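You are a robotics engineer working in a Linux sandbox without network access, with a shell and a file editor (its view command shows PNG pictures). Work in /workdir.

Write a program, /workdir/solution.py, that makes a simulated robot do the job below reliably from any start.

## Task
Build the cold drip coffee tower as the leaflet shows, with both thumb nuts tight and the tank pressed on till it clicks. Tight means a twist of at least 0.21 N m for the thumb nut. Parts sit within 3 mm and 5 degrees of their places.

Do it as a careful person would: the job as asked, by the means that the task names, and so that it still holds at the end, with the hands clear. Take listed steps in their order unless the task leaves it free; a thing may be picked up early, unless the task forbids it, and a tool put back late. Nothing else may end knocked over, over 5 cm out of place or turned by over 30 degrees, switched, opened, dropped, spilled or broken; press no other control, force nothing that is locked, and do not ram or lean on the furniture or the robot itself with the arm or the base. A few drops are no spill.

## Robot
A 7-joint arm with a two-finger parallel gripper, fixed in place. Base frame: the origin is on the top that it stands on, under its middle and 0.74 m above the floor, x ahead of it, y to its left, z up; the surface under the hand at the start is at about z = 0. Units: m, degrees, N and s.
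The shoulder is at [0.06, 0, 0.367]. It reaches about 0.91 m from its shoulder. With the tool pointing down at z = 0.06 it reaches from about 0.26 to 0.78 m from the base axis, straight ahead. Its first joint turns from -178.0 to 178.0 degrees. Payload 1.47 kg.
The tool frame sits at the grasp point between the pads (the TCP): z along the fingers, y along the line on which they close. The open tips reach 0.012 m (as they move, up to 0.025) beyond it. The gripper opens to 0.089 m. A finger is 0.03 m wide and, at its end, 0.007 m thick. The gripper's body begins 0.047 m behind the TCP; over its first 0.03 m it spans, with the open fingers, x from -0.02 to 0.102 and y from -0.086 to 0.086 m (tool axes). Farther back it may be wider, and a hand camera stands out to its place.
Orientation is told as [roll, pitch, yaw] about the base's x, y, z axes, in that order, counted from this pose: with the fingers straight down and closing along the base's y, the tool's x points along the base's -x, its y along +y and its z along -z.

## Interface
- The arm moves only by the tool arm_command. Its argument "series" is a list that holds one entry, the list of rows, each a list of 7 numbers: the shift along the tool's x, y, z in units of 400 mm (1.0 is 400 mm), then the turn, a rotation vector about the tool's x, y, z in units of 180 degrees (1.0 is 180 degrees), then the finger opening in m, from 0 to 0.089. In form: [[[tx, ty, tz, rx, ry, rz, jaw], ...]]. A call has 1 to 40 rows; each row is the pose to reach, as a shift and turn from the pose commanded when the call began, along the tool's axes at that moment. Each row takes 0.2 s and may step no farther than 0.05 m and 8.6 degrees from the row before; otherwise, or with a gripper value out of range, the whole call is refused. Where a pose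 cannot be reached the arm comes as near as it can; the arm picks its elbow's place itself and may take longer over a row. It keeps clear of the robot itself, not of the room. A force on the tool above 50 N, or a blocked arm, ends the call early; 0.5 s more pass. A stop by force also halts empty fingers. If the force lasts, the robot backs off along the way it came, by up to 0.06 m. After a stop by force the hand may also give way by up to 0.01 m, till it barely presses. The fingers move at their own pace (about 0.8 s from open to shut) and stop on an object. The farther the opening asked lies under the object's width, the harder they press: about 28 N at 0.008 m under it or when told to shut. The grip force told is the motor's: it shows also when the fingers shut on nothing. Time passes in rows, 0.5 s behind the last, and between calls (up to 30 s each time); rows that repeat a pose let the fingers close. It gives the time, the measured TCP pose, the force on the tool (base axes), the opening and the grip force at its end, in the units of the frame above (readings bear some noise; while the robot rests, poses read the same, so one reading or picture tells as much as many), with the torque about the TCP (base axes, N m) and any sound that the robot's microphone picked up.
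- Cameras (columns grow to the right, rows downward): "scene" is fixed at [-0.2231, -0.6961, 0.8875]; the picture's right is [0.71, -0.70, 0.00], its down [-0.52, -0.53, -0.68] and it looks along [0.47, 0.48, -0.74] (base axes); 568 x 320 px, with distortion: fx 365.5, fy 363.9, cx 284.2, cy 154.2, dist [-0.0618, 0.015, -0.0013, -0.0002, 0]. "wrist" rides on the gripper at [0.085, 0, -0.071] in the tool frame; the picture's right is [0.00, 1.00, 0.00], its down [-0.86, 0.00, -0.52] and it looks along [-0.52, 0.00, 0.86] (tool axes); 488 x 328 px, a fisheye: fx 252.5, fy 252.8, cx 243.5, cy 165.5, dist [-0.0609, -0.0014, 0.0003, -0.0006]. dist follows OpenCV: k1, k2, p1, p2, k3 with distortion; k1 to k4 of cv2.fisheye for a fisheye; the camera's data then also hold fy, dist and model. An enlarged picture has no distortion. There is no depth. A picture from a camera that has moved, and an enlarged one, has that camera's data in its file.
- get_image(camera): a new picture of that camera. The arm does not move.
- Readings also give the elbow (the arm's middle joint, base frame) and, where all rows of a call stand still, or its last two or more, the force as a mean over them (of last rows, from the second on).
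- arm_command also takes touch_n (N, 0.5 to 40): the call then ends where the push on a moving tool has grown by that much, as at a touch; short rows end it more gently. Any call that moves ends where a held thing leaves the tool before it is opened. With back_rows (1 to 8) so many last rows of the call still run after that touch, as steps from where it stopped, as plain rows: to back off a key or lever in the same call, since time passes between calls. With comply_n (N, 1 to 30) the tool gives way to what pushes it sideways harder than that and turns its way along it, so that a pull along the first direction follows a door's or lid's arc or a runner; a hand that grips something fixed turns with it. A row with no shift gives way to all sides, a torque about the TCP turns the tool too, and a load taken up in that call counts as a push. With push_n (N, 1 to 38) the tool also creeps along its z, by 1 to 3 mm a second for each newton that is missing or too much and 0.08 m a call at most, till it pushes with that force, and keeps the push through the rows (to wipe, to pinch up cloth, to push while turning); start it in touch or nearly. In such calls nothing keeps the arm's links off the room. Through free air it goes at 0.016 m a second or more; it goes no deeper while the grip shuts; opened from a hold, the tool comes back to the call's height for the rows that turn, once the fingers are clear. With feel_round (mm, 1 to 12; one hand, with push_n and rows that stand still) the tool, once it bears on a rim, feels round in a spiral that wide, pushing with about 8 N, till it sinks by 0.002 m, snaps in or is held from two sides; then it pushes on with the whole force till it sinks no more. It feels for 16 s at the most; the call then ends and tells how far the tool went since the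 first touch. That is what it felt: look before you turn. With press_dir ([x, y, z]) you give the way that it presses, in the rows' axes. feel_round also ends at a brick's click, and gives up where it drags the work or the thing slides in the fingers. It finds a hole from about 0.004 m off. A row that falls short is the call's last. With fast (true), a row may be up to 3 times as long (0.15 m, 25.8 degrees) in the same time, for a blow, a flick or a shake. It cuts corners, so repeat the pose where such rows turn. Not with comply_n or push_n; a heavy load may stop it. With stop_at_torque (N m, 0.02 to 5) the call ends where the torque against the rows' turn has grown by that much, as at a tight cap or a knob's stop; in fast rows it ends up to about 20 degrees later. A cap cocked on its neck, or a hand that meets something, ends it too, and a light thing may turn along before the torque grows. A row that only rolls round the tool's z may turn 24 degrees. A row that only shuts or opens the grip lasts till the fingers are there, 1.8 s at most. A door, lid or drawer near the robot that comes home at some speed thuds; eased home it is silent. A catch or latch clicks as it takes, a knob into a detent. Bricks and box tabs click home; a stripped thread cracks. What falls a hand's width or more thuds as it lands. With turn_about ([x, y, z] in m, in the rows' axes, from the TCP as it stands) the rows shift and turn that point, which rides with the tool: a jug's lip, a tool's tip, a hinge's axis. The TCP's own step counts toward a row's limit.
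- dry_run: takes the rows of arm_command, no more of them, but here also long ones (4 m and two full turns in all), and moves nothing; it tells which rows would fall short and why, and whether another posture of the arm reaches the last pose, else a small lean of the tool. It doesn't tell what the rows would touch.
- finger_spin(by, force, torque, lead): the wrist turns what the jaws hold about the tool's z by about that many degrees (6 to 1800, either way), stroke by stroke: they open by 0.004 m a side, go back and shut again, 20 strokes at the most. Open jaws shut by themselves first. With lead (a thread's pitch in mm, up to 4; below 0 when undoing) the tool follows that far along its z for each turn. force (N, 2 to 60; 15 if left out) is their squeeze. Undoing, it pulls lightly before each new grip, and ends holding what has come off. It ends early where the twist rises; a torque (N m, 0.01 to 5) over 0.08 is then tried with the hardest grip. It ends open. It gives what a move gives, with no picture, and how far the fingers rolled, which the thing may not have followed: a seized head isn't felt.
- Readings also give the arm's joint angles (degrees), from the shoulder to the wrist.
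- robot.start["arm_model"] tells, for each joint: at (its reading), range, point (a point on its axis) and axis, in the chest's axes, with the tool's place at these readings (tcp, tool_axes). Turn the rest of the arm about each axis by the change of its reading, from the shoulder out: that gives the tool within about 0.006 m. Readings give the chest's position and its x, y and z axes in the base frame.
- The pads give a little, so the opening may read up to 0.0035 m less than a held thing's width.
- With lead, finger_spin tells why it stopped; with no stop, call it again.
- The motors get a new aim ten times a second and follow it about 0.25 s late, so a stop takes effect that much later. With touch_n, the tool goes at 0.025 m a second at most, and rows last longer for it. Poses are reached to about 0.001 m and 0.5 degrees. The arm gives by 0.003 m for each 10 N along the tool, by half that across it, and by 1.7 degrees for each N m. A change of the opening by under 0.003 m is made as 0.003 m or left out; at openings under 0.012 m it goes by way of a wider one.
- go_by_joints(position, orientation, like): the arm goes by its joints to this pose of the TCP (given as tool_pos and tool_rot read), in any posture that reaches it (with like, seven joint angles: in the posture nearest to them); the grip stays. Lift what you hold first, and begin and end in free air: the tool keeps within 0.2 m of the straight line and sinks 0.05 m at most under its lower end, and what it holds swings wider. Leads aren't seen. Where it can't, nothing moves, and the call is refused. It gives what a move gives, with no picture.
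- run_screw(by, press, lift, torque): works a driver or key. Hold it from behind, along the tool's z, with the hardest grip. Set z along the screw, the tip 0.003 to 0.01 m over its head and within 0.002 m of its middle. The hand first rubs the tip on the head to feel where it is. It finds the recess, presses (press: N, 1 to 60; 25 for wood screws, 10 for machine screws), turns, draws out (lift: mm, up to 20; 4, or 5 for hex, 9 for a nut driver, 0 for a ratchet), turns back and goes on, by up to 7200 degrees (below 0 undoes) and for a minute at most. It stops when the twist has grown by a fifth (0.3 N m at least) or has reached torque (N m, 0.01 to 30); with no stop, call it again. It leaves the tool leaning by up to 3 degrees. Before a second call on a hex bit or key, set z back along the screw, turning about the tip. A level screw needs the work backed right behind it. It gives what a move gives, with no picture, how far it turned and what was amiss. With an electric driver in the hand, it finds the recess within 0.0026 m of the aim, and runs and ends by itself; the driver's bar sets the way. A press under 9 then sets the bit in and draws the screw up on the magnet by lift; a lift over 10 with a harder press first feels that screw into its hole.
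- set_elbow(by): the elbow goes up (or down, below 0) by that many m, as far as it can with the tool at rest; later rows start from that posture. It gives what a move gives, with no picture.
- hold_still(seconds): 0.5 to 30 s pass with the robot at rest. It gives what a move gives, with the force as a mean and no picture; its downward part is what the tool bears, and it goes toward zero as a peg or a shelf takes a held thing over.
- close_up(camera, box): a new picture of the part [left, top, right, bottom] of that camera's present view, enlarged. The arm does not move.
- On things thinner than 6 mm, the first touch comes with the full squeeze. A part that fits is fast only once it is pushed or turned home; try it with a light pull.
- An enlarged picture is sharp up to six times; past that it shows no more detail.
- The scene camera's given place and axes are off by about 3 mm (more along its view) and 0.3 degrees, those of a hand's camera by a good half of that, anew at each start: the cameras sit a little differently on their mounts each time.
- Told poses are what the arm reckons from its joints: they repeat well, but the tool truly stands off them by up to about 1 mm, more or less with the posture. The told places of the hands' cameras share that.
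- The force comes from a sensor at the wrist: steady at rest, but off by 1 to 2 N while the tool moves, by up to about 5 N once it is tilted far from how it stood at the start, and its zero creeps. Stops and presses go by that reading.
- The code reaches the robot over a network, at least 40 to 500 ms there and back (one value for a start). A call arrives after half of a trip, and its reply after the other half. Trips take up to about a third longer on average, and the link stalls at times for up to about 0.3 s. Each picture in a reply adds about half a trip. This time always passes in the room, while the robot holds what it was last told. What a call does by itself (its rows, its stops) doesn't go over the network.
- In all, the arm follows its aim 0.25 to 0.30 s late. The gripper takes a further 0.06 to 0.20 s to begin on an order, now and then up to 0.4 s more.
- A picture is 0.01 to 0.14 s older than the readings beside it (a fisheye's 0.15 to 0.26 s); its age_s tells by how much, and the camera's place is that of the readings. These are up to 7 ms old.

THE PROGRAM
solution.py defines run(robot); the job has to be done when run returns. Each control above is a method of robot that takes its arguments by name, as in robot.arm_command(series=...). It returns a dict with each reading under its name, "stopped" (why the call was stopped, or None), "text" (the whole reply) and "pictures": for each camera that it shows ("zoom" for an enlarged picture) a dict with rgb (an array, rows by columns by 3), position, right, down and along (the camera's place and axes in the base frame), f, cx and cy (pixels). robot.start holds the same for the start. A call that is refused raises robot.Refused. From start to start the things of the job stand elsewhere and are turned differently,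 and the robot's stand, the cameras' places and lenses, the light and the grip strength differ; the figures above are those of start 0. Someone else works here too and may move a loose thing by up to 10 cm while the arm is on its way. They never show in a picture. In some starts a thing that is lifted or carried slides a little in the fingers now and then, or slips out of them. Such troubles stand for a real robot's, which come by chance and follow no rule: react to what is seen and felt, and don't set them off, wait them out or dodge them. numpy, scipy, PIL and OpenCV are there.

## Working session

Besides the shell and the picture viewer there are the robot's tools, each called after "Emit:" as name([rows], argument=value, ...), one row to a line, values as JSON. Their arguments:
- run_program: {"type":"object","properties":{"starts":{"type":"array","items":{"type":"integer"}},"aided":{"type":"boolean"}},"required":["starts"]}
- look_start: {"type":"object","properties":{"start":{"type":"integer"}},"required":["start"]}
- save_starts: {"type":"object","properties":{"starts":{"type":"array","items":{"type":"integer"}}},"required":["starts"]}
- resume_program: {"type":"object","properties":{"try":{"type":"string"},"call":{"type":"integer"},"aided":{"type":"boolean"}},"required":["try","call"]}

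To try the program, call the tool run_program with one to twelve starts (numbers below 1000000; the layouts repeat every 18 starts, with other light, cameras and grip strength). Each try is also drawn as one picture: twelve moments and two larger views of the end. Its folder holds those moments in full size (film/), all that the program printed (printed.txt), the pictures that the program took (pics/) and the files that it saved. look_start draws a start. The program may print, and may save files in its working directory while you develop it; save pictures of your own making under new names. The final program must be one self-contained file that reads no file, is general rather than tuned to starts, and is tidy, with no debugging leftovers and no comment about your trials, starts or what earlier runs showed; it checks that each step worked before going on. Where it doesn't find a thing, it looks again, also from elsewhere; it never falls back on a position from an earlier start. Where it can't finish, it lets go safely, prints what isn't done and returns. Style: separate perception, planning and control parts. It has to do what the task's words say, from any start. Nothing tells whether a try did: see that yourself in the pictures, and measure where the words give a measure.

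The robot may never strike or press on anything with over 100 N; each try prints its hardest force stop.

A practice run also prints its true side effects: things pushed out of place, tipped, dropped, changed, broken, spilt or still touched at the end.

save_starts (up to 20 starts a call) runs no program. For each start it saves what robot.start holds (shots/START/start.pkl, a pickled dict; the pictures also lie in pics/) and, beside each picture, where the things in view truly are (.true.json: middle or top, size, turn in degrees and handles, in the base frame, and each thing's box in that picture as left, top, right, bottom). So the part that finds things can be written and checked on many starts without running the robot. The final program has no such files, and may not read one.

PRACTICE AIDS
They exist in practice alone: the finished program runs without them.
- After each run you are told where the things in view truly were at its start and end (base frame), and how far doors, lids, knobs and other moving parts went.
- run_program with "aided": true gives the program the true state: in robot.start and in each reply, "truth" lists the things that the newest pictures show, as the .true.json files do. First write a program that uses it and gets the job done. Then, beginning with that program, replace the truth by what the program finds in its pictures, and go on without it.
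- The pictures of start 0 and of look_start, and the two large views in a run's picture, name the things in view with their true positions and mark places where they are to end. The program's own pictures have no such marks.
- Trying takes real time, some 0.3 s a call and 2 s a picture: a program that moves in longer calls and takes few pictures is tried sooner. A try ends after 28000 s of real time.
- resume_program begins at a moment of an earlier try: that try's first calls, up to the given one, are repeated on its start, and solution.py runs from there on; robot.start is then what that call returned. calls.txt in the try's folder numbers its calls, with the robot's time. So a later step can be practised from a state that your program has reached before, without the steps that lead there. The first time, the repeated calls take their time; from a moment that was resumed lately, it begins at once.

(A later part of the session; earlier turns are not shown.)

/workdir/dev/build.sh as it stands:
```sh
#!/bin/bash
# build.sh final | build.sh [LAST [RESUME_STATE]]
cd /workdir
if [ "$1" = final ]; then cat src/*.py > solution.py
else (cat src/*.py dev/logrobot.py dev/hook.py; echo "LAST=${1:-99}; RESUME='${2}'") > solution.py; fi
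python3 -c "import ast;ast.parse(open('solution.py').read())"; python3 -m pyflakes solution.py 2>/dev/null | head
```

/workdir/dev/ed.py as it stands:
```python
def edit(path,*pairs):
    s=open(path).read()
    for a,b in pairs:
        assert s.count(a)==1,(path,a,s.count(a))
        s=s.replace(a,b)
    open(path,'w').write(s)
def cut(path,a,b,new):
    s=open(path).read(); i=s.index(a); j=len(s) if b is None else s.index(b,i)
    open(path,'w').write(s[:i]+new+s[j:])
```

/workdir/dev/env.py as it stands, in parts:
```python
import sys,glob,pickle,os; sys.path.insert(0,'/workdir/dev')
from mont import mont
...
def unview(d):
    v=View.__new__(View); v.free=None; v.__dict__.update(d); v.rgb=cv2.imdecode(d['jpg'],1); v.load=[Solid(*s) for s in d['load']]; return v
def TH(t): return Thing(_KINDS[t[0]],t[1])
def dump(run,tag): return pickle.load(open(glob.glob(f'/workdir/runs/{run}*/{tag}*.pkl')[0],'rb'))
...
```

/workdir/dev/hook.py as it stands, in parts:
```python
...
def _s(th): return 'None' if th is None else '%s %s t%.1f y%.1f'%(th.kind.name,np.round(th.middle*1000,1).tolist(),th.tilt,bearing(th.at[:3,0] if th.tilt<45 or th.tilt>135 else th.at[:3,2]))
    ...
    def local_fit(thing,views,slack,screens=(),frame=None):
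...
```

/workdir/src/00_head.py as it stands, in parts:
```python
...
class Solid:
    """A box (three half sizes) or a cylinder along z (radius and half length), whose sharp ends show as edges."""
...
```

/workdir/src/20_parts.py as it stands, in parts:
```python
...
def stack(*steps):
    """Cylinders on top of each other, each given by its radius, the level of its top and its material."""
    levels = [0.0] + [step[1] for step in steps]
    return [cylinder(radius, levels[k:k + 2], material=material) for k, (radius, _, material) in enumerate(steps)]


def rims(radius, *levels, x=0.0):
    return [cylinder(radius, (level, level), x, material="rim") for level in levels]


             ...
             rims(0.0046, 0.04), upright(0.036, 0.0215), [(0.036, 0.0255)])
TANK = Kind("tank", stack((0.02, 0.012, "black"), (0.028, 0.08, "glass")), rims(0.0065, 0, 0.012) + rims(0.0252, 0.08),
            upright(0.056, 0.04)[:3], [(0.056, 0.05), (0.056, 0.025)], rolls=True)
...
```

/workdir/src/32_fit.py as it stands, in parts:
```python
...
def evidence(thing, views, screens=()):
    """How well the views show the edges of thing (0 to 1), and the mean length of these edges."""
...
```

```bash
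cd /workdir && export OMP_NUM_THREADS=1 OPENBLAS_NUM_THREADS=1 && cat > /tmp/e1.py <<'EOF'
import sys; sys.path.insert(0,'/workdir/dev')
from ed import edit
edit('/workdir/src/20_parts.py',
('''stack((0.02, 0.012, "black"), (0.028, 0.08, "glass")), rims(0.0065, 0, 0.012) + rims(0.0252, 0.08),''',
'''stack((0.0198, 0.0115, "black"), (0.0278, 0.08, "glass")), rims(0.0065, 0, 0.0115) + rims(0.0248, 0.08),'''))
EOF
python3 /tmp/e1.py; cat > /tmp/t1.py <<'EOF'
exec(open('/workdir/dev/env.py').read())
print(TANK.stances)
for tag in ['d044','d045','d046','d047','d049','d051']:
    d=dump('020',tag); vs=[unview(v) for v in d['views']]
    t,w=local_fit(TH(d['thing']),vs,d['slack'],[Solid(*s) for s in d['screens']],d['frame']); print(tag,_s(t),w,evidence(t,vs))
EOF
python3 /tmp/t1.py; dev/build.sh
```

```text
[0, 90, 180]
d044 tank [358.6, -491.7, 27.2] t90.0 y160.8 1.0539520586695261 (np.float64(0.6881526868338486), np.float64(0.6903666666666666))
d045 tank [358.4, -491.5, 29.3] t90.0 y160.6 1.0356635278124704 (np.float64(0.6995870208282443), np.float64(0.6845749999999999))
d046 tank [358.1, -491.2, 28.0] t90.0 y160.7 0.9938335681572716 (np.float64(0.7185115448203344), np.float64(0.5814833333333334))
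d047 tank [359.4, -491.3, 147.5] t90.0 y160.7 0.9707652241591119 (np.float64(0.6959143396242221), np.float64(0.5861166666666666))
d049 tank [320.0, -499.9, 160.6] t0.1 y57.5 0.8951613224398353 (np.float64(0.6201794347466716), np.float64(0.5838))
d051 tank [320.1, -500.8, 40.0] t0.0 y117.5 1.0549946997106348 (np.float64(0.759438155942175), np.float64(0.7645))
```

Emit:
run_program(starts=[94,95,96,98,99,100,102,104,101,107,106,92], aided=true)

```text
start 94: the program ran to its end; ended at 2074 s after 1292 calls; force stops 0; side effects: none; picture: runs/021_start94/film.png
truly, at the start (base frame, m): drip tower base middle [0.249, -0.276, 0.122], turned -87.0 degrees; long sleeve middle [0.465, 0.154, 0.063], turned -104.0 degrees; short sleeve middle [0.373, -0.232, 0.038], turned 152.0 degrees; rod collar middle [0.544, 0.059, 0.004], turned -161.0 degrees; long sleeve middle [0.448, 0.086, 0.063], turned -104.0 degrees; short sleeve middle [0.392, -0.418, 0.038], turned -67.0 degrees; rod collar middle [0.418, -0.234, 0.004], turned 171.0 degrees; wide hole shelf middle [0.17, 0.002, 0.025], turned -83.0 degrees; small hole shelf middle [0.257, 0.012, 0.025], turned -83.0 degrees; small carafe middle [0.271, -0.565, 0.037], turned 87.0 degrees; grounds cup middle [0.162, -0.592, 0.033], turned -115.0 degrees; stem filter middle [0.148, -0.299, 0.038], turned -28.0 degrees; drip valve middle [0.312, -0.457, 0.02], turned -114.0 degrees; tank lid middle [0.445, -0.635, 0.015], turned 117.0 degrees; thumb nut middle [0.422, -0.111, 0.008], turned 89.0 degrees; thumb nut middle [0.393, 0.154, 0.018], turned 93.0 degrees
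truly, at the end (base frame, m): drip tower base middle [0.25, -0.275, 0.122], turned -87.0 degrees; long sleeve middle [0.246, -0.206, 0.074], turned -124.0 degrees; short sleeve middle [0.247, -0.206, 0.174], turned 155.0 degrees; rod collar middle [0.245, -0.205, 0.226], turned 131.0 degrees; long sleeve middle [0.254, -0.346, 0.074], turned -155.0 degrees; short sleeve middle [0.253, -0.345, 0.174], turned -65.0 degrees; rod collar middle [0.254, -0.346, 0.226], turned 99.0 degrees; wide hole shelf middle [0.25, -0.276, 0.132], turned 93.0 degrees; small hole shelf middle [0.25, -0.276, 0.217], turned -87.0 degrees; small carafe middle [0.249, -0.276, 0.059], turned 105.0 degrees; grounds cup middle [0.249, -0.276, 0.142], turned -87.0 degrees; stem filter middle [0.25, -0.277, 0.151], turned -42.0 degrees; drip valve middle [0.25, -0.277, 0.222], turned -125.0 degrees; tank lid middle [0.251, -0.278, 0.321], turned -105.0 degrees; thumb nut middle [0.254, -0.345, 0.237], turned 32.0 degrees; thumb nut middle [0.246, -0.205, 0.237], turned -26.0 degrees
Trying again: the wide-hole shelf does not go onto its seat.
Trying again: the grounds cup is not where it was.
The tower is built.

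start 95: the program ran to its end; ended at 1693 s after 1043 calls; force stops 0; side effects: none; picture: runs/021_start95/film.png
truly, at the start (base frame, m): drip tower base middle [0.27, -0.159, 0.122], turned -104.0 degrees; long sleeve middle [0.419, 0.279, 0.063], turned -88.0 degrees; short sleeve middle [0.347, -0.007, 0.038], turned -119.0 degrees; rod collar middle [0.433, 0.355, 0.004], turned -101.0 degrees; long sleeve middle [0.422, 0.209, 0.063], turned -88.0 degrees; short sleeve middle [0.626, 0.169, 0.038], turned 79.0 degrees; rod collar middle [0.363, 0.292, 0.014], turned -48.0 degrees; wide hole shelf middle [0.17, 0.092, 0.025], turned -75.0 degrees; small hole shelf middle [0.255, 0.115, 0.025], turned -75.0 degrees; small carafe middle [0.42, -0.273, 0.037], turned -174.0 degrees; grounds cup middle [0.09, -0.247, 0.033], turned 4.0 degrees; stem filter middle [0.061, -0.419, 0.038], turned -17.0 degrees; drip valve middle [0.319, -0.35, 0.02], turned -82.0 degrees; tank lid middle [0.259, -0.572, 0.015], turned -156.0 degrees; thumb nut middle [0.407, -0.007, 0.008], turned -65.0 degrees; thumb nut middle [0.203, 0.279, 0.008], turned -171.0 degrees
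truly, at the end (base frame, m): drip tower base middle [0.267, -0.156, 0.122], turned -104.0 degrees; long sleeve middle [0.285, -0.089, 0.074], turned -113.0 degrees; short sleeve middle [0.25, -0.224, 0.174], turned -143.0 degrees; long sleeve middle [0.25, -0.224, 0.074], turned -117.0 degrees; short sleeve middle [0.285, -0.089, 0.174], turned -22.0 degrees; rod collar middle [0.285, -0.089, 0.226], turned -107.0 degrees; wide hole shelf middle [0.267, -0.156, 0.132], turned 75.0 degrees; small hole shelf middle [0.267, -0.157, 0.217], turned 75.0 degrees; small carafe middle [0.266, -0.156, 0.059], turned 141.0 degrees; grounds cup middle [0.268, -0.157, 0.142], turned 39.0 degrees; drip valve middle [0.268, -0.158, 0.222], turned -67.0 degrees; tank lid middle [0.269, -0.158, 0.321], turned -125.0 degrees; thumb nut middle [0.25, -0.224, 0.237], turned -160.0 degrees; thumb nut middle [0.285, -0.089, 0.237], turned 61.0 degrees; water tank middle [0.268, -0.158, 0.273], turned -45.0 degrees; leaflet middle [0.577, -0.12, 0.133], turned -89.0 degrees
Trying again: the thumb nut is not where it was.
The tower is built.

start 96: the program ran to its end; ended at 2018 s after 1110 calls; force stops 0; side effects: none; picture: runs/021_start96/film.png
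truly, at the start (base frame, m): drip tower base middle [0.258, -0.278, 0.122], turned -89.0 degrees; long sleeve middle [0.426, 0.107, 0.063], turned -89.0 degrees; short sleeve middle [0.375, 0.057, 0.048], turned -152.0 degrees; rod collar middle [0.3, 0.132, 0.004], turned 32.0 degrees; long sleeve middle [0.428, 0.037, 0.063], turned -89.0 degrees; short sleeve middle [0.518, -0.004, 0.038], turned 14.0 degrees; rod collar middle [0.392, -0.239, 0.004], turned 71.0 degrees; wide hole shelf middle [0.194, -0.009, 0.025], turned -96.0 degrees; small hole shelf middle [0.282, -0.019, 0.025], turned -96.0 degrees; small carafe middle [0.316, -0.488, 0.037], turned -36.0 degrees; grounds cup middle [0.194, -0.46, 0.033], turned 148.0 degrees; stem filter middle [0.396, -0.632, 0.038], turned 37.0 degrees; drip valve middle [0.116, -0.379, 0.02], turned -175.0 degrees; tank lid middle [0.206, -0.648, 0.015], turned 119.0 degrees; thumb nut middle [0.37, -0.176, 0.008], turned -169.0 degrees; thumb nut middle [0.361, 0.177, 0.008], turned 112.0 degrees
truly, at the end (base frame, m): drip tower base middle [0.258, -0.277, 0.122], turned -89.0 degrees; long sleeve middle [0.256, -0.208, 0.074], turned 132.0 degrees; short sleeve middle [0.26, -0.347, 0.174], turned 114.0 degrees; rod collar middle [0.257, -0.207, 0.226], turned -83.0 degrees; long sleeve middle [0.259, -0.347, 0.074], turned -132.0 degrees; short sleeve middle [0.256, -0.208, 0.174], turned -49.0 degrees; rod collar middle [0.259, -0.347, 0.226], turned 21.0 degrees; wide hole shelf middle [0.258, -0.277, 0.132], turned 91.0 degrees; small hole shelf middle [0.258, -0.277, 0.217], turned 91.0 degrees; small carafe middle [0.258, -0.278, 0.059], turned -54.0 degrees; grounds cup middle [0.259, -0.278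, 0.142], turned 165.0 degrees; stem filter middle [0.26, -0.278, 0.151], turned 137.0 degrees; drip valve middle [0.258, -0.277, 0.222], turned -160.0 degrees; tank lid middle [0.258, -0.278, 0.321], turned 135.0 degrees; thumb nut middle [0.259, -0.347, 0.237], turned 148.0 degrees; thumb nut middle [0.256, -0.207, 0.237], turned 39.0 degrees
Trying again: the long sleeve has slid in the fingers.
The tower is built.

start 98: the program ran to its end; ended at 1979 s after 1098 calls; force stops 0; side effects: none; picture: runs/021_start98/film.png
truly, at the start (base frame, m): drip tower base middle [0.28, 0.039, 0.122], turned -83.0 degrees; long sleeve middle [0.428, 0.394, 0.063], turned -100.0 degrees; short sleeve middle [0.407, 0.491, 0.038], turned -123.0 degrees; rod collar middle [0.588, 0.395, 0.004], turned -136.0 degrees; long sleeve middle [0.416, 0.325, 0.063], turned -100.0 degrees; short sleeve middle [0.53, 0.356, 0.038], turned -161.0 degrees; rod collar middle [0.47, 0.507, 0.004], turned -4.0 degrees; wide hole shelf middle [0.12, 0.285, 0.025], turned -75.0 degrees; small hole shelf middle [0.205, 0.307, 0.025], turned -75.0 degrees; grounds cup middle [0.416, -0.076, 0.033], turned 107.0 degrees; stem filter middle [0.219, -0.138, 0.038], turned 71.0 degrees; drip valve middle [0.355, -0.186, 0.02], turned 93.0 degrees; tank lid middle [0.239, -0.436, 0.015], turned 5.0 degrees; thumb nut middle [0.23, 0.477, 0.008], turned 165.0 degrees; thumb nut middle [0.401, 0.091, 0.008], turned -132.0 degrees; water tank middle [0.294, -0.34, 0.028], turned 158.0 degrees
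truly, at the end (base frame, m): drip tower base middle [0.28, 0.038, 0.122], turned -84.0 degrees; long sleeve middle [0.288, -0.031, 0.074], turned -92.0 degrees; short sleeve middle [0.274, 0.108, 0.174], turned -162.0 degrees; rod collar middle [0.286, -0.032, 0.226], turned 155.0 degrees; long sleeve middle [0.274, 0.107, 0.074], turned -134.0 degrees; short sleeve middle [0.287, -0.032, 0.174], turned 143.0 degrees; rod collar middle [0.274, 0.107, 0.226], turned -46.0 degrees; wide hole shelf middle [0.281, 0.038, 0.132], turned 96.0 degrees; small hole shelf middle [0.28, 0.038, 0.217], turned -84.0 degrees; small carafe middle [0.28, 0.037, 0.059], turned -175.0 degrees; grounds cup middle [0.282, 0.037, 0.142], turned 155.0 degrees; drip valve middle [0.281, 0.038, 0.222], turned 148.0 degrees; tank lid middle [0.282, 0.039, 0.321], turned 86.0 degrees; thumb nut middle [0.287, -0.032, 0.237], turned 49.0 degrees; thumb nut middle [0.274, 0.107, 0.237], turned -114.0 degrees; water tank middle [0.281, 0.038, 0.273], turned -9.0 degrees
The tower is built.

start 99: the program ran to its end; ended at 1708 s after 981 calls; force stops 0; side effects: none; picture: runs/021_start99/film.png
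truly, at the start (base frame, m): drip tower base middle [0.257, -0.187, 0.122], turned 132.0 degrees; long sleeve middle [0.633, 0.01, 0.063], turned -132.0 degrees; short sleeve middle [0.403, -0.136, 0.038], turned -8.0 degrees; rod collar middle [0.634, 0.086, 0.004], turned 118.0 degrees; long sleeve middle [0.586, -0.042, 0.063], turned -132.0 degrees; short sleeve middle [0.782, 0.019, 0.038], turned 171.0 degrees; wide hole shelf middle [0.32, 0.164, 0.025], turned -168.0 degrees; small hole shelf middle [0.338, 0.078, 0.025], turned -168.0 degrees; small carafe middle [0.095, -0.262, 0.037], turned -79.0 degrees; grounds cup middle [0.021, -0.521, 0.033], turned -77.0 degrees; stem filter middle [0.108, -0.458, 0.038], turned 67.0 degrees; drip valve middle [0.354, -0.086, 0.02], turned -175.0 degrees; tank lid middle [-0.121, -0.24, 0.015], turned 55.0 degrees; thumb nut middle [0.592, 0.206, 0.008], turned 163.0 degrees; thumb nut middle [0.42, -0.198, 0.008], turned -167.0 degrees; water tank middle [0.17, -0.364, 0.028], turned 171.0 degrees
truly, at the end (base frame, m): drip tower base middle [0.257, -0.187, 0.122], turned 132.0 degrees; long sleeve middle [0.21, -0.135, 0.074], turned 69.0 degrees; short sleeve middle [0.303, -0.239, 0.174], turned -56.0 degrees; long sleeve middle [0.303, -0.24, 0.074], turned -135.0 degrees; short sleeve middle [0.21, -0.135, 0.174], turned 19.0 degrees; wide hole shelf middle [0.256, -0.187, 0.132], turned -49.0 degrees; small hole shelf middle [0.257, -0.187, 0.217], turned 132.0 degrees; small carafe middle [0.256, -0.188, 0.059], turned -7.0 degrees; grounds cup middle [0.256, -0.188, 0.142], turned -5.0 degrees; drip valve middle [0.257, -0.188, 0.222], turned 154.0 degrees; tank lid middle [0.258, -0.189, 0.321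], turned 126.0 degrees; thumb nut middle [0.21, -0.134, 0.237], turned 69.0 degrees; thumb nut middle [0.303, -0.239, 0.237], turned 111.0 degrees; water tank middle [0.257, -0.188, 0.273], turned -64.0 degrees; leaflet middle [0.478, -0.348, 0.133], turned -135.0 degrees
The tower is built.

start 100: the program ran to its end; ended at 2065 s after 1094 calls; force stops 0; side effects: none; picture: runs/021_start100/film.png
truly, at the start (base frame, m): drip tower base middle [0.242, 0.223, 0.122], turned -78.0 degrees; long sleeve middle [0.433, 0.617, 0.063], turned -90.0 degrees; short sleeve middle [0.354, 0.547, 0.048], turned -139.0 degrees; rod collar middle [0.323, 0.439, 0.004], turned -25.0 degrees; long sleeve middle [0.433, 0.547, 0.063], turned -90.0 degrees; short sleeve middle [0.496, 0.469, 0.038], turned -57.0 degrees; rod collar middle [0.37, 0.326, 0.004], turned 79.0 degrees; wide hole shelf middle [0.147, 0.501, 0.025], turned -112.0 degrees; small hole shelf middle [0.229, 0.468, 0.025], turned -112.0 degrees; small carafe middle [0.379, 0.017, 0.037], turned -156.0 degrees; grounds cup middle [0.34, -0.176, 0.033], turned -131.0 degrees; stem filter middle [0.258, 0.016, 0.038], turned -82.0 degrees; drip valve middle [0.394, 0.093, 0.02], turned 113.0 degrees; tank lid middle [0.135, -0.158, 0.015], turned -42.0 degrees; thumb nut middle [0.486, 0.694, 0.008], turned -85.0 degrees; thumb nut middle [0.535, 0.519, 0.008], turned -90.0 degrees
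truly, at the end (base frame, m): drip tower base middle [0.243, 0.223, 0.122], turned -79.0 degrees; long sleeve middle [0.23, 0.291, 0.074], turned 42.0 degrees; short sleeve middle [0.229, 0.292, 0.174], turned -116.0 degrees; long sleeve middle [0.256, 0.154, 0.074], turned -11.0 degrees; short sleeve middle [0.256, 0.154, 0.174], turned -47.0 degrees; rod collar middle [0.256, 0.154, 0.226], turned 90.0 degrees; wide hole shelf middle [0.243, 0.223, 0.132], turned -79.0 degrees; small hole shelf middle [0.243, 0.223, 0.217], turned -79.0 degrees; small carafe middle [0.243, 0.222, 0.059], turned -115.0 degrees; grounds cup middle [0.242, 0.223, 0.142], turned -31.0 degrees; drip valve middle [0.244, 0.223, 0.222], turned 156.0 degrees; tank lid middle [0.245, 0.223, 0.321], turned 89.0 degrees; thumb nut middle [0.229, 0.291, 0.237], turned -74.0 degrees; thumb nut middle [0.256, 0.154, 0.237], turned -95.0 degrees; water tank middle [0.244, 0.223, 0.273], turned 70.0 degrees
The tower is built.

start 102: the program ran to its end; ended at 1907 s after 1147 calls; force stops 0; side effects: none; picture: runs/021_start102/film.png
truly, at the start (base frame, m): drip tower base middle [0.315, -0.185, 0.122], turned -92.0 degrees; long sleeve middle [0.42, 0.205, 0.063], turned -87.0 degrees; short sleeve middle [0.405, -0.08, 0.038], turned -121.0 degrees; rod collar middle [0.218, 0.258, 0.004], turned 24.0 degrees; long sleeve middle [0.424, 0.135, 0.063], turned -87.0 degrees; short sleeve middle [0.446, -0.254, 0.038], turned -28.0 degrees; wide hole shelf middle [0.171, 0.061, 0.025], turned -75.0 degrees; small hole shelf middle [0.256, 0.083, 0.025], turned -75.0 degrees; small carafe middle [0.395, -0.522, 0.037], turned -83.0 degrees; grounds cup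 middle [0.009, -0.279, 0.033], turned 122.0 degrees; stem filter middle [0.199, -0.333, 0.038], turned -171.0 degrees; drip valve middle [0.19, -0.605, 0.02], turned -171.0 degrees; tank lid middle [0.394, -0.632, 0.015], turned 108.0 degrees; thumb nut middle [0.396, 0.274, 0.008], turned -160.0 degrees; thumb nut middle [0.493, 0.194, 0.008], turned -127.0 degrees; water tank middle [0.271, -0.427, 0.028], turned -108.0 degrees
truly, at the end (base frame, m): drip tower base middle [0.313, -0.186, 0.122], turned -91.0 degrees; long sleeve middle [0.315, -0.116, 0.074], turned -160.0 degrees; short sleeve middle [0.315, -0.115, 0.174], turned -114.0 degrees; rod collar middle [0.312, -0.256, 0.226], turned -97.0 degrees; long sleeve middle [0.312, -0.256, 0.074], turned -118.0 degrees; short sleeve middle [0.312, -0.256, 0.174], turned -14.0 degrees; rod collar middle [0.315, -0.116, 0.226], turned 95.0 degrees; wide hole shelf middle [0.313, -0.186, 0.132], turned 89.0 degrees; small hole shelf middle [0.313, -0.185, 0.217], turned 89.0 degrees; small carafe middle [0.314, -0.185, 0.059], turned -84.0 degrees; grounds cup middle [0.313, -0.186, 0.142], turned 165.0 degrees; stem filter middle [0.313, -0.185, 0.151], turned -173.0 degrees; drip valve middle [0.314, -0.185, 0.222], turned -128.0 degrees; tank lid middle [0.314, -0.185, 0.321], turned -120.0 degrees; thumb nut middle [0.312, -0.256, 0.237], turned 62.0 degrees; thumb nut middle [0.314, -0.116, 0.237], turned 140.0 degrees
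Trying again: the stem filter has slid in the fingers.
The tower is built.

start 104: the program ran to its end; ended at 2550 s after 1299 calls; force stops 0; side effects: none; picture: runs/021_start104/film.png
truly, at the start (base frame, m): drip tower base middle [0.215, -0.161, 0.122], turned -130.0 degrees; long sleeve middle [0.604, 0.014, 0.063], turned -141.0 degrees; short sleeve middle [0.686, -0.098, 0.038], turned -159.0 degrees; rod collar middle [0.626, 0.177, 0.004], turned 111.0 degrees; long sleeve middle [0.549, -0.03, 0.063], turned -141.0 degrees; short sleeve middle [0.598, -0.16, 0.038], turned -47.0 degrees; rod collar middle [0.438, 0.199, 0.004], turned -110.0 degrees; wide hole shelf middle [0.304, 0.115, 0.025], turned -164.0 degrees; small hole shelf middle [0.327, 0.03, 0.025], turned -164.0 degrees; small carafe middle [0.111, -0.457, 0.037], turned -139.0 degrees; grounds cup middle [-0.151, -0.27, 0.033], turned 120.0 degrees; stem filter middle [-0.061, -0.362, 0.038], turned -34.0 degrees; drip valve middle [0.207, -0.318, 0.02], turned -100.0 degrees; tank lid middle [-0.07, -0.551, 0.015], turned 50.0 degrees; thumb nut middle [0.346, -0.232, 0.008], turned -140.0 degrees; thumb nut middle [0.368, -0.165, 0.008], turned -144.0 degrees
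truly, at the end (base frame, m): drip tower base middle [0.214, -0.16, 0.122], turned -131.0 degrees; long sleeve middle [0.26, -0.107, 0.074], turned -78.0 degrees; short sleeve middle [0.259, -0.108, 0.174], turned -169.0 degrees; rod collar middle [0.26, -0.108, 0.226], turned -124.0 degrees; long sleeve middle [0.167, -0.213, 0.074], turned -107.0 degrees; short sleeve middle [0.168, -0.213, 0.174], turned -116.0 degrees; rod collar middle [0.168, -0.213, 0.226], turned 60.0 degrees; wide hole shelf middle [0.214, -0.161, 0.132], turned 49.0 degrees; small hole shelf middle [0.214, -0.161, 0.217], turned 49.0 degrees; small carafe middle [0.215, -0.161, 0.059], turned -32.0 degrees; grounds cup middle [0.213, -0.161, 0.142], turned -116.0 degrees; stem filter middle [0.213, -0.162, 0.151], turned 17.0 degrees; drip valve middle [0.214, -0.161, 0.222], turned -106.0 degrees; tank lid middle [0.214, -0.162, 0.321], turned 114.0 degrees; thumb nut middle [0.168, -0.213, 0.237], turned -86.0 degrees; thumb nut middle [0.259, -0.107, 0.237], turned -116.0 degrees
Trying again: the carafe has slid in the fingers.
Trying again: the wide-hole shelf does not go onto its seat.
Trying again: the collar is not held so that it can be built in.
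Trying again: the arm was stopped: the held thing left the tool; the commanded pose is now the measured one.
Trying again: the thumb nut is not where it was.
The tower is built.

start 101: the program ran to its end; ended at 2284 s after 1259 calls; force stops 0; side effects: none; picture: runs/021_start101/film.png
truly, at the start (base frame, m): drip tower base middle [0.14, -0.231, 0.122], turned 138.0 degrees; long sleeve middle [0.601, -0.011, 0.063], turned -135.0 degrees; short sleeve middle [0.324, -0.112, 0.038], turned -26.0 degrees; rod collar middle [0.64, -0.17, 0.004], turned -167.0 degrees; long sleeve middle [0.552, -0.061, 0.063], turned -135.0 degrees; short sleeve middle [0.542, 0.12, 0.038], turned 90.0 degrees; rod collar middle [0.483, 0.131, 0.004], turned 48.0 degrees; wide hole shelf middle [0.327, 0.118, 0.025], turned -163.0 degrees; small hole shelf middle [0.352, 0.034, 0.025], turned -163.0 degrees; small carafe middle [0.15, -0.607, 0.037], turned 70.0 degrees; grounds cup middle [-0.124, -0.525, 0.033], turned 38.0 degrees; stem filter middle [-0.017, -0.361, 0.038], turned -56.0 degrees; drip valve middle [0.098, -0.405, 0.02], turned 138.0 degrees; tank lid middle [0.0, -0.537, 0.015], turned 121.0 degrees; thumb nut middle [0.559, -0.149, 0.008], turned -73.0 degrees; thumb nut middle [0.491, -0.134, 0.018], turned 87.0 degrees
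truly, at the end (base frame, m): drip tower base middle [0.142, -0.231, 0.122], turned 139.0 degrees; long sleeve middle [0.195, -0.277, 0.074], turned 179.0 degrees; short sleeve middle [0.09, -0.186, 0.174], turned 47.0 degrees; long sleeve middle [0.089, -0.186, 0.074], turned 175.0 degrees; short sleeve middle [0.195, -0.277, 0.174], turned 25.0 degrees; wide hole shelf middle [0.143, -0.231, 0.132], turned -41.0 degrees; small hole shelf middle [0.143, -0.231, 0.217], turned 139.0 degrees; small carafe middle [0.144, -0.232, 0.059], turned 164.0 degrees; grounds cup middle [0.143, -0.231, 0.142], turned 95.0 degrees; drip valve middle [0.204, -0.447, 0.016], turned 169.0 degrees; tank lid middle [0.0, -0.537, 0.015], turned 121.0 degrees; water tank middle [-0.234, -0.334, 0.028], turned 155.0 degrees; leaflet middle [0.404, -0.413, 0.133], turned -137.0 degrees
Trying again: the long sleeve does not go onto its seat.
Trying again: the arm was stopped: the held thing left the tool; the commanded pose is now the measured one.
Trying again: the collar is not held so that it can be built in.
Trying again: the collar is not held so that it can be built in.
Trying again: the collar is not held so that it can be built in.
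Trying again: the collar is not held so that it can be built in.
Trying again: the arm was stopped: stopped in row 2: the held thing left the tool; the commanded pose is now the measured one.
Trying again: the hand cannot get at the drip valve.
Trying again: the hand cannot get at the drip valve.
Trying again: the hand cannot get at the drip valve.
Trying again: the hand cannot get at the drip valve.
Trying again: the hand cannot get at the drip valve.
Trying again: the hand cannot get at the drip valve.
Trying again: the hand cannot get at the drip valve.
Trying again: the hand cannot get at the drip valve.
Trying again: the hand cannot get at the drip valve.
Trying again: the hand cannot get at the drip valve.
Trying again: the hand cannot get at the drip valve.
Stopped: the drip valve could not be built in. Not built in: drip valve, tank, lid.

start 107: the program ran to its end; ended at 2040 s after 1078 calls; force stops 0; side effects: none; picture: runs/021_start107/film.png
truly, at the start (base frame, m): drip tower base middle [0.175, -0.183, 0.122], turned -104.0 degrees; long sleeve middle [0.566, -0.047, 0.063], turned -135.0 degrees; short sleeve middle [0.347, -0.072, 0.038], turned -161.0 degrees; rod collar middle [0.425, 0.157, 0.004], turned -32.0 degrees; long sleeve middle [0.516, -0.096, 0.063], turned -135.0 degrees; short sleeve middle [0.481, -0.214, 0.038], turned -12.0 degrees; rod collar middle [0.65, -0.147, 0.004], turned -156.0 degrees; wide hole shelf middle [0.28, 0.089, 0.025], turned -142.0 degrees; small hole shelf middle [0.334, 0.02, 0.025], turned -142.0 degrees; small carafe middle [0.246, -0.351, 0.037], turned -57.0 degrees; grounds cup middle [-0.083, -0.382, 0.033], turned -170.0 degrees; stem filter middle [0.03, -0.605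, 0.038], turned -123.0 degrees; drip valve middle [0.057, -0.357, 0.02], turned -157.0 degrees; tank lid middle [0.033, -0.496, 0.015], turned 39.0 degrees; thumb nut middle [0.377, -0.156, 0.018], turned 117.0 degrees; thumb nut middle [0.306, -0.297, 0.008], turned 177.0 degrees
truly, at the end (base frame, m): drip tower base middle [0.177, -0.181, 0.122], turned -102.0 degrees; long sleeve middle [0.192, -0.113, 0.074], turned -177.0 degrees; short sleeve middle [0.192, -0.113, 0.174], turned -159.0 degrees; long sleeve middle [0.162, -0.25, 0.074], turned -155.0 degrees; short sleeve middle [0.163, -0.249, 0.174], turned -11.0 degrees; rod collar middle [0.192, -0.113, 0.226], turned 160.0 degrees; wide hole shelf middle [0.178, -0.182, 0.132], turned 78.0 degrees; small hole shelf middle [0.178, -0.181, 0.217], turned 78.0 degrees; small carafe middle [0.178, -0.181, 0.059], turned -129.0 degrees; grounds cup middle [0.177, -0.181, 0.142], turned -167.0 degrees; drip valve middle [0.178, -0.181, 0.222], turned -125.0 degrees; tank lid middle [0.178, -0.181, 0.321], turned 71.0 degrees; thumb nut middle [0.192, -0.113, 0.237], turned 125.0 degrees; thumb nut middle [0.163, -0.25, 0.237], turned -167.0 degrees; water tank middle [0.178, -0.181, 0.273], turned -42.0 degrees; leaflet middle [0.364, -0.451, 0.133], turned -133.0 degrees
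Trying again: the collar is not held so that it can be built in.
Trying again: the collar is not where it was.
Trying again: the lid is not on its seat.
The tower is built.

start 106: the program ran to its end; ended at 1164 s after 620 calls; force stops 0; side effects: none; picture: runs/021_start106/film.png
truly, at the start (base frame, m): drip tower base middle [0.343, 0.17, 0.122], turned 5.0 degrees; long sleeve middle [0.427, 0.589, 0.063], turned -92.0 degrees; short sleeve middle [0.286, 0.386, 0.01], turned 84.0 degrees; rod collar middle [0.492, 0.647, 0.004], turned 143.0 degrees; long sleeve middle [0.425, 0.519, 0.063], turned -92.0 degrees; short sleeve middle [0.467, 0.463, 0.038], turned -120.0 degrees; rod collar middle [0.199, 0.498, 0.004], turned 155.0 degrees; wide hole shelf middle [0.077, 0.364, 0.025], turned -113.0 degrees; small hole shelf middle [0.158, 0.33, 0.025], turned -113.0 degrees; small carafe middle [0.187, 0.103, 0.037], turned 22.0 degrees; grounds cup middle [0.389, 0.046, 0.033], turned -160.0 degrees; stem filter middle [0.2, -0.237, 0.038], turned -117.0 degrees; drip valve middle [0.416, 0.315, 0.02], turned 102.0 degrees; tank lid middle [0.419, -0.195, 0.015], turned 61.0 degrees; thumb nut middle [0.332, 0.596, 0.013], turned -71.0 degrees; thumb nut middle [0.518, 0.482, 0.008], turned 96.0 degrees
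truly, at the end (base frame, m): drip tower base middle [0.344, 0.171, 0.122], turned 6.0 degrees; long sleeve middle [0.413, 0.178, 0.074], turned -151.0 degrees; short sleeve middle [0.286, 0.386, 0.01], turned 84.0 degrees; rod collar middle [0.492, 0.647, 0.004], turned 143.0 degrees; long sleeve middle [0.274, 0.165, 0.074], turned 138.0 degrees; short sleeve middle [0.274, 0.164, 0.174], turned -136.0 degrees; rod collar middle [0.199, 0.498, 0.004], turned 155.0 degrees; wide hole shelf middle [0.344, 0.171, 0.132], turned 6.0 degrees; small hole shelf middle [0.158, 0.33, 0.025], turned -113.0 degrees; small carafe middle [0.344, 0.172, 0.059], turned 58.0 degrees; grounds cup middle [0.344, 0.17, 0.142], turned -139.0 degrees; stem filter middle [0.343, 0.169, 0.151], turned -21.0 degrees; drip valve middle [0.416, 0.315, 0.02], turned 102.0 degrees; tank lid middle [0.419, -0.195, 0.015], turned 61.0 degrees; thumb nut middle [0.332, 0.596, 0.013], turned -71.0 degrees; thumb nut middle [0.518, 0.482, 0.008], turned 96.0 degrees
Trying again: the hand cannot get at the short sleeve.
Trying again: the hand cannot get at the short sleeve.
Trying again: the hand cannot get at the short sleeve.
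Trying again: the hand cannot get at the short sleeve.
Trying again: the hand cannot get at the short sleeve.
Trying again: the hand cannot get at the short sleeve.
Trying again: the hand cannot get at the short sleeve.
Trying again: the hand cannot get at the short sleeve.
Trying again: the hand cannot get at the short sleeve.
Trying again: the hand cannot get at the short sleeve.
Trying again: the hand cannot get at the short sleeve.
Trying again: the hand cannot get at the short sleeve.
Stopped: the short sleeve could not be built in. Not built in: short sleeve, small-hole shelf, collar, collar, thumb nut, thumb nut, drip valve, tank, lid.

start 92: the program ran to its end; ended at 940 s after 561 calls; force stops 0; side effects: none; picture: runs/021_start92/film.png
truly, at the start (base frame, m): drip tower base middle [0.276, -0.115, 0.122], turned -128.0 degrees; long sleeve middle [0.672, 0.059, 0.063], turned -135.0 degrees; short sleeve middle [0.601, 0.059, 0.048], turned 78.0 degrees; rod collar middle [0.559, 0.125, 0.004], turned -97.0 degrees; long sleeve middle [0.622, 0.01, 0.063], turned -135.0 degrees; short sleeve middle [0.589, -0.123, 0.01], turned -136.0 degrees; rod collar middle [0.496, 0.268, 0.004], turned -65.0 degrees; wide hole shelf middle [0.332, 0.139, 0.025], turned -115.0 degrees; small hole shelf middle [0.412, 0.102, 0.025], turned -115.0 degrees; small carafe middle [0.15, -0.502, 0.037], turned 49.0 degrees; grounds cup middle [0.395, -0.182, 0.033], turned 84.0 degrees; drip valve middle [0.059, -0.269, 0.02], turned 91.0 degrees; tank lid middle [0.083, -0.36, 0.015], turned 75.0 degrees; thumb nut middle [0.718, -0.085, 0.008], turned -27.0 degrees; thumb nut middle [0.654, 0.167, 0.008], turned 171.0 degrees; water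 tank middle [0.181, -0.278, 0.028], turned 43.0 degrees
truly, at the end (base frame, m): drip tower base middle [0.277, -0.116, 0.122], turned -129.0 degrees; long sleeve middle [0.32, -0.062, 0.074], turned -60.0 degrees; rod collar middle [0.559, 0.125, 0.004], turned -97.0 degrees; long sleeve middle [0.233, -0.171, 0.074], turned -106.0 degrees; short sleeve middle [0.589, -0.123, 0.01], turned -136.0 degrees; rod collar middle [0.496, 0.268, 0.004], turned -65.0 degrees; wide hole shelf middle [0.277, -0.117, 0.132], turned -128.0 degrees; small hole shelf middle [0.412, 0.102, 0.025], turned -115.0 degrees; small carafe middle [0.277, -0.117, 0.059], turned 146.0 degrees; grounds cup middle [0.278, -0.117, 0.142], turned 119.0 degrees; stem filter middle [0.278, -0.118, 0.151], turned -103.0 degrees; thumb nut middle [0.718, -0.085, 0.008], turned -27.0 degrees; thumb nut middle [0.654, 0.167, 0.008], turned 171.0 degrees; water tank middle [0.181, -0.278, 0.028], turned 43.0 degrees; parts board middle [0.575, 0.008, 0.013], turned -135.0 degrees; leaflet middle [0.478, -0.348, 0.133], turned -135.0 degrees
Trying again: the hand cannot get at the short sleeve.
Trying again: the hand cannot get at the short sleeve.
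Trying again: the hand cannot get at the short sleeve.
Trying again: the hand cannot get at the short sleeve.
Trying again: the hand cannot get at the short sleeve.
Trying again: the hand cannot get at the short sleeve.
Trying again: the hand cannot get at the short sleeve.
Trying again: the hand cannot get at the short sleeve.
Trying again: the hand cannot get at the short sleeve.
Trying again: the hand cannot get at the short sleeve.
Trying again: the hand cannot get at the short sleeve.
Trying again: the hand cannot get at the short sleeve.
Stopped: the short sleeve could not be built in. Not built in: short sleeve, small-hole shelf, collar, collar, thumb nut, thumb nut, drip valve, tank, lid.
```

```bash
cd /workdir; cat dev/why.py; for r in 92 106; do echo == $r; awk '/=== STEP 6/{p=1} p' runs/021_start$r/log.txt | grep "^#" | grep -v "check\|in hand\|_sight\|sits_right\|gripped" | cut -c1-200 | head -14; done
```

```text
exec(open('/workdir/dev/plan_test.py').read().split("if __name__")[0])
import collections
WHY=collections.Counter()
def _prof(frame,event,arg):
    if event=='return' and frame.f_code.co_name in('way','follow','passable','posture'):
        bad=arg is None or arg is False or isinstance(arg,np.bool_) and not arg
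        WHY[(frame.f_code.co_name,frame.f_lineno,'bad' if bad else 'ok')]+=1
def why(fn):
    WHY.clear(); sys.setprofile(_prof)
    try: r=fn()
    except Trouble as e: r=e
    sys.setprofile(None); L=open('/workdir/src/50_plan.py').read().split('\n')
    for k,n in sorted(WHY.items()): print('  ',k,n,L[k[1]-2].strip()[:90] if k[2]=='bad' else '')
    return r
def upto(i,n):
    s,w=world_of(i)
    for step in STEPS[:n]:
        c=[t for t in w.loose if t.kind is step.kind]
        if c: w.loose.remove(c[0])
        w.built.append(Thing(step.kind,step.seat(w.mate(step))))
    return w,Planner(Kinematics(s),w)
== 92
# === STEP 6 short sleeve call 385
# move 0.2s short sleeve [600.5, 60.1, 46.8] t0.0 y0.0 hold 0 room 60.0 spot None
# insert True [0.2, 0.4, -2.1]
# === STEP 7 short sleeve call 427
# !! move Trouble the hand cannot get at the short sleeve
# RECOVER Astray the hand cannot get at the short sleeve
# guess 0.5s 1 False short sleeve [587.5, -122.1, 10.3] t90.0 y133.0 d087
# d088 identify 2.0s [587.0, -122.0, 10.0] short sleeve [587.9, -122.9, 9.1] t90.0 y133.4 ev0.00
# !! move Trouble the hand cannot get at the short sleeve
# RECOVER Astray the hand cannot get at the short sleeve
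# guess 0.4s 1 False short sleeve [587.9, -122.7, 10.3] t90.0 y133.3 d089
# d090 identify 2.0s [588.0, -123.0, 10.0] short sleeve [588.1, -122.8, 8.8] t90.0 y133.4 ev0.00
# !! move Trouble the hand cannot get at the short sleeve
# RECOVER Astray the hand cannot get at the short sleeve
== 106
# === STEP 6 short sleeve call 448
# move 0.2s short sleeve [467.1, 461.2, 37.6] t0.0 y0.0 hold 0 room 30.4 spot None
# insert True [0.4, 0.4, 0.4]
# === STEP 7 short sleeve call 487
# !! move Trouble the hand cannot get at the short sleeve
# RECOVER Astray the hand cannot get at the short sleeve
# guess 0.7s 1 False short sleeve [288.2, 385.1, 10.3] t90.0 y-5.8 d101
# d102 identify 2.0s [288.0, 385.0, 10.0] short sleeve [286.9, 384.1, 8.6] t90.0 y-5.9 ev0.00
# !! move Trouble the hand cannot get at the short sleeve
# RECOVER Astray the hand cannot get at the short sleeve
# guess 0.6s 1 False short sleeve [288.4, 385.1, 10.3] t90.0 y-5.7 d103
# d104 identify 1.9s [288.0, 385.0, 10.0] short sleeve [286.8, 383.9, 9.0] t90.0 y-5.9 ev0.00
# !! move Trouble the hand cannot get at the short sleeve
# RECOVER Astray the hand cannot get at the short sleeve
```

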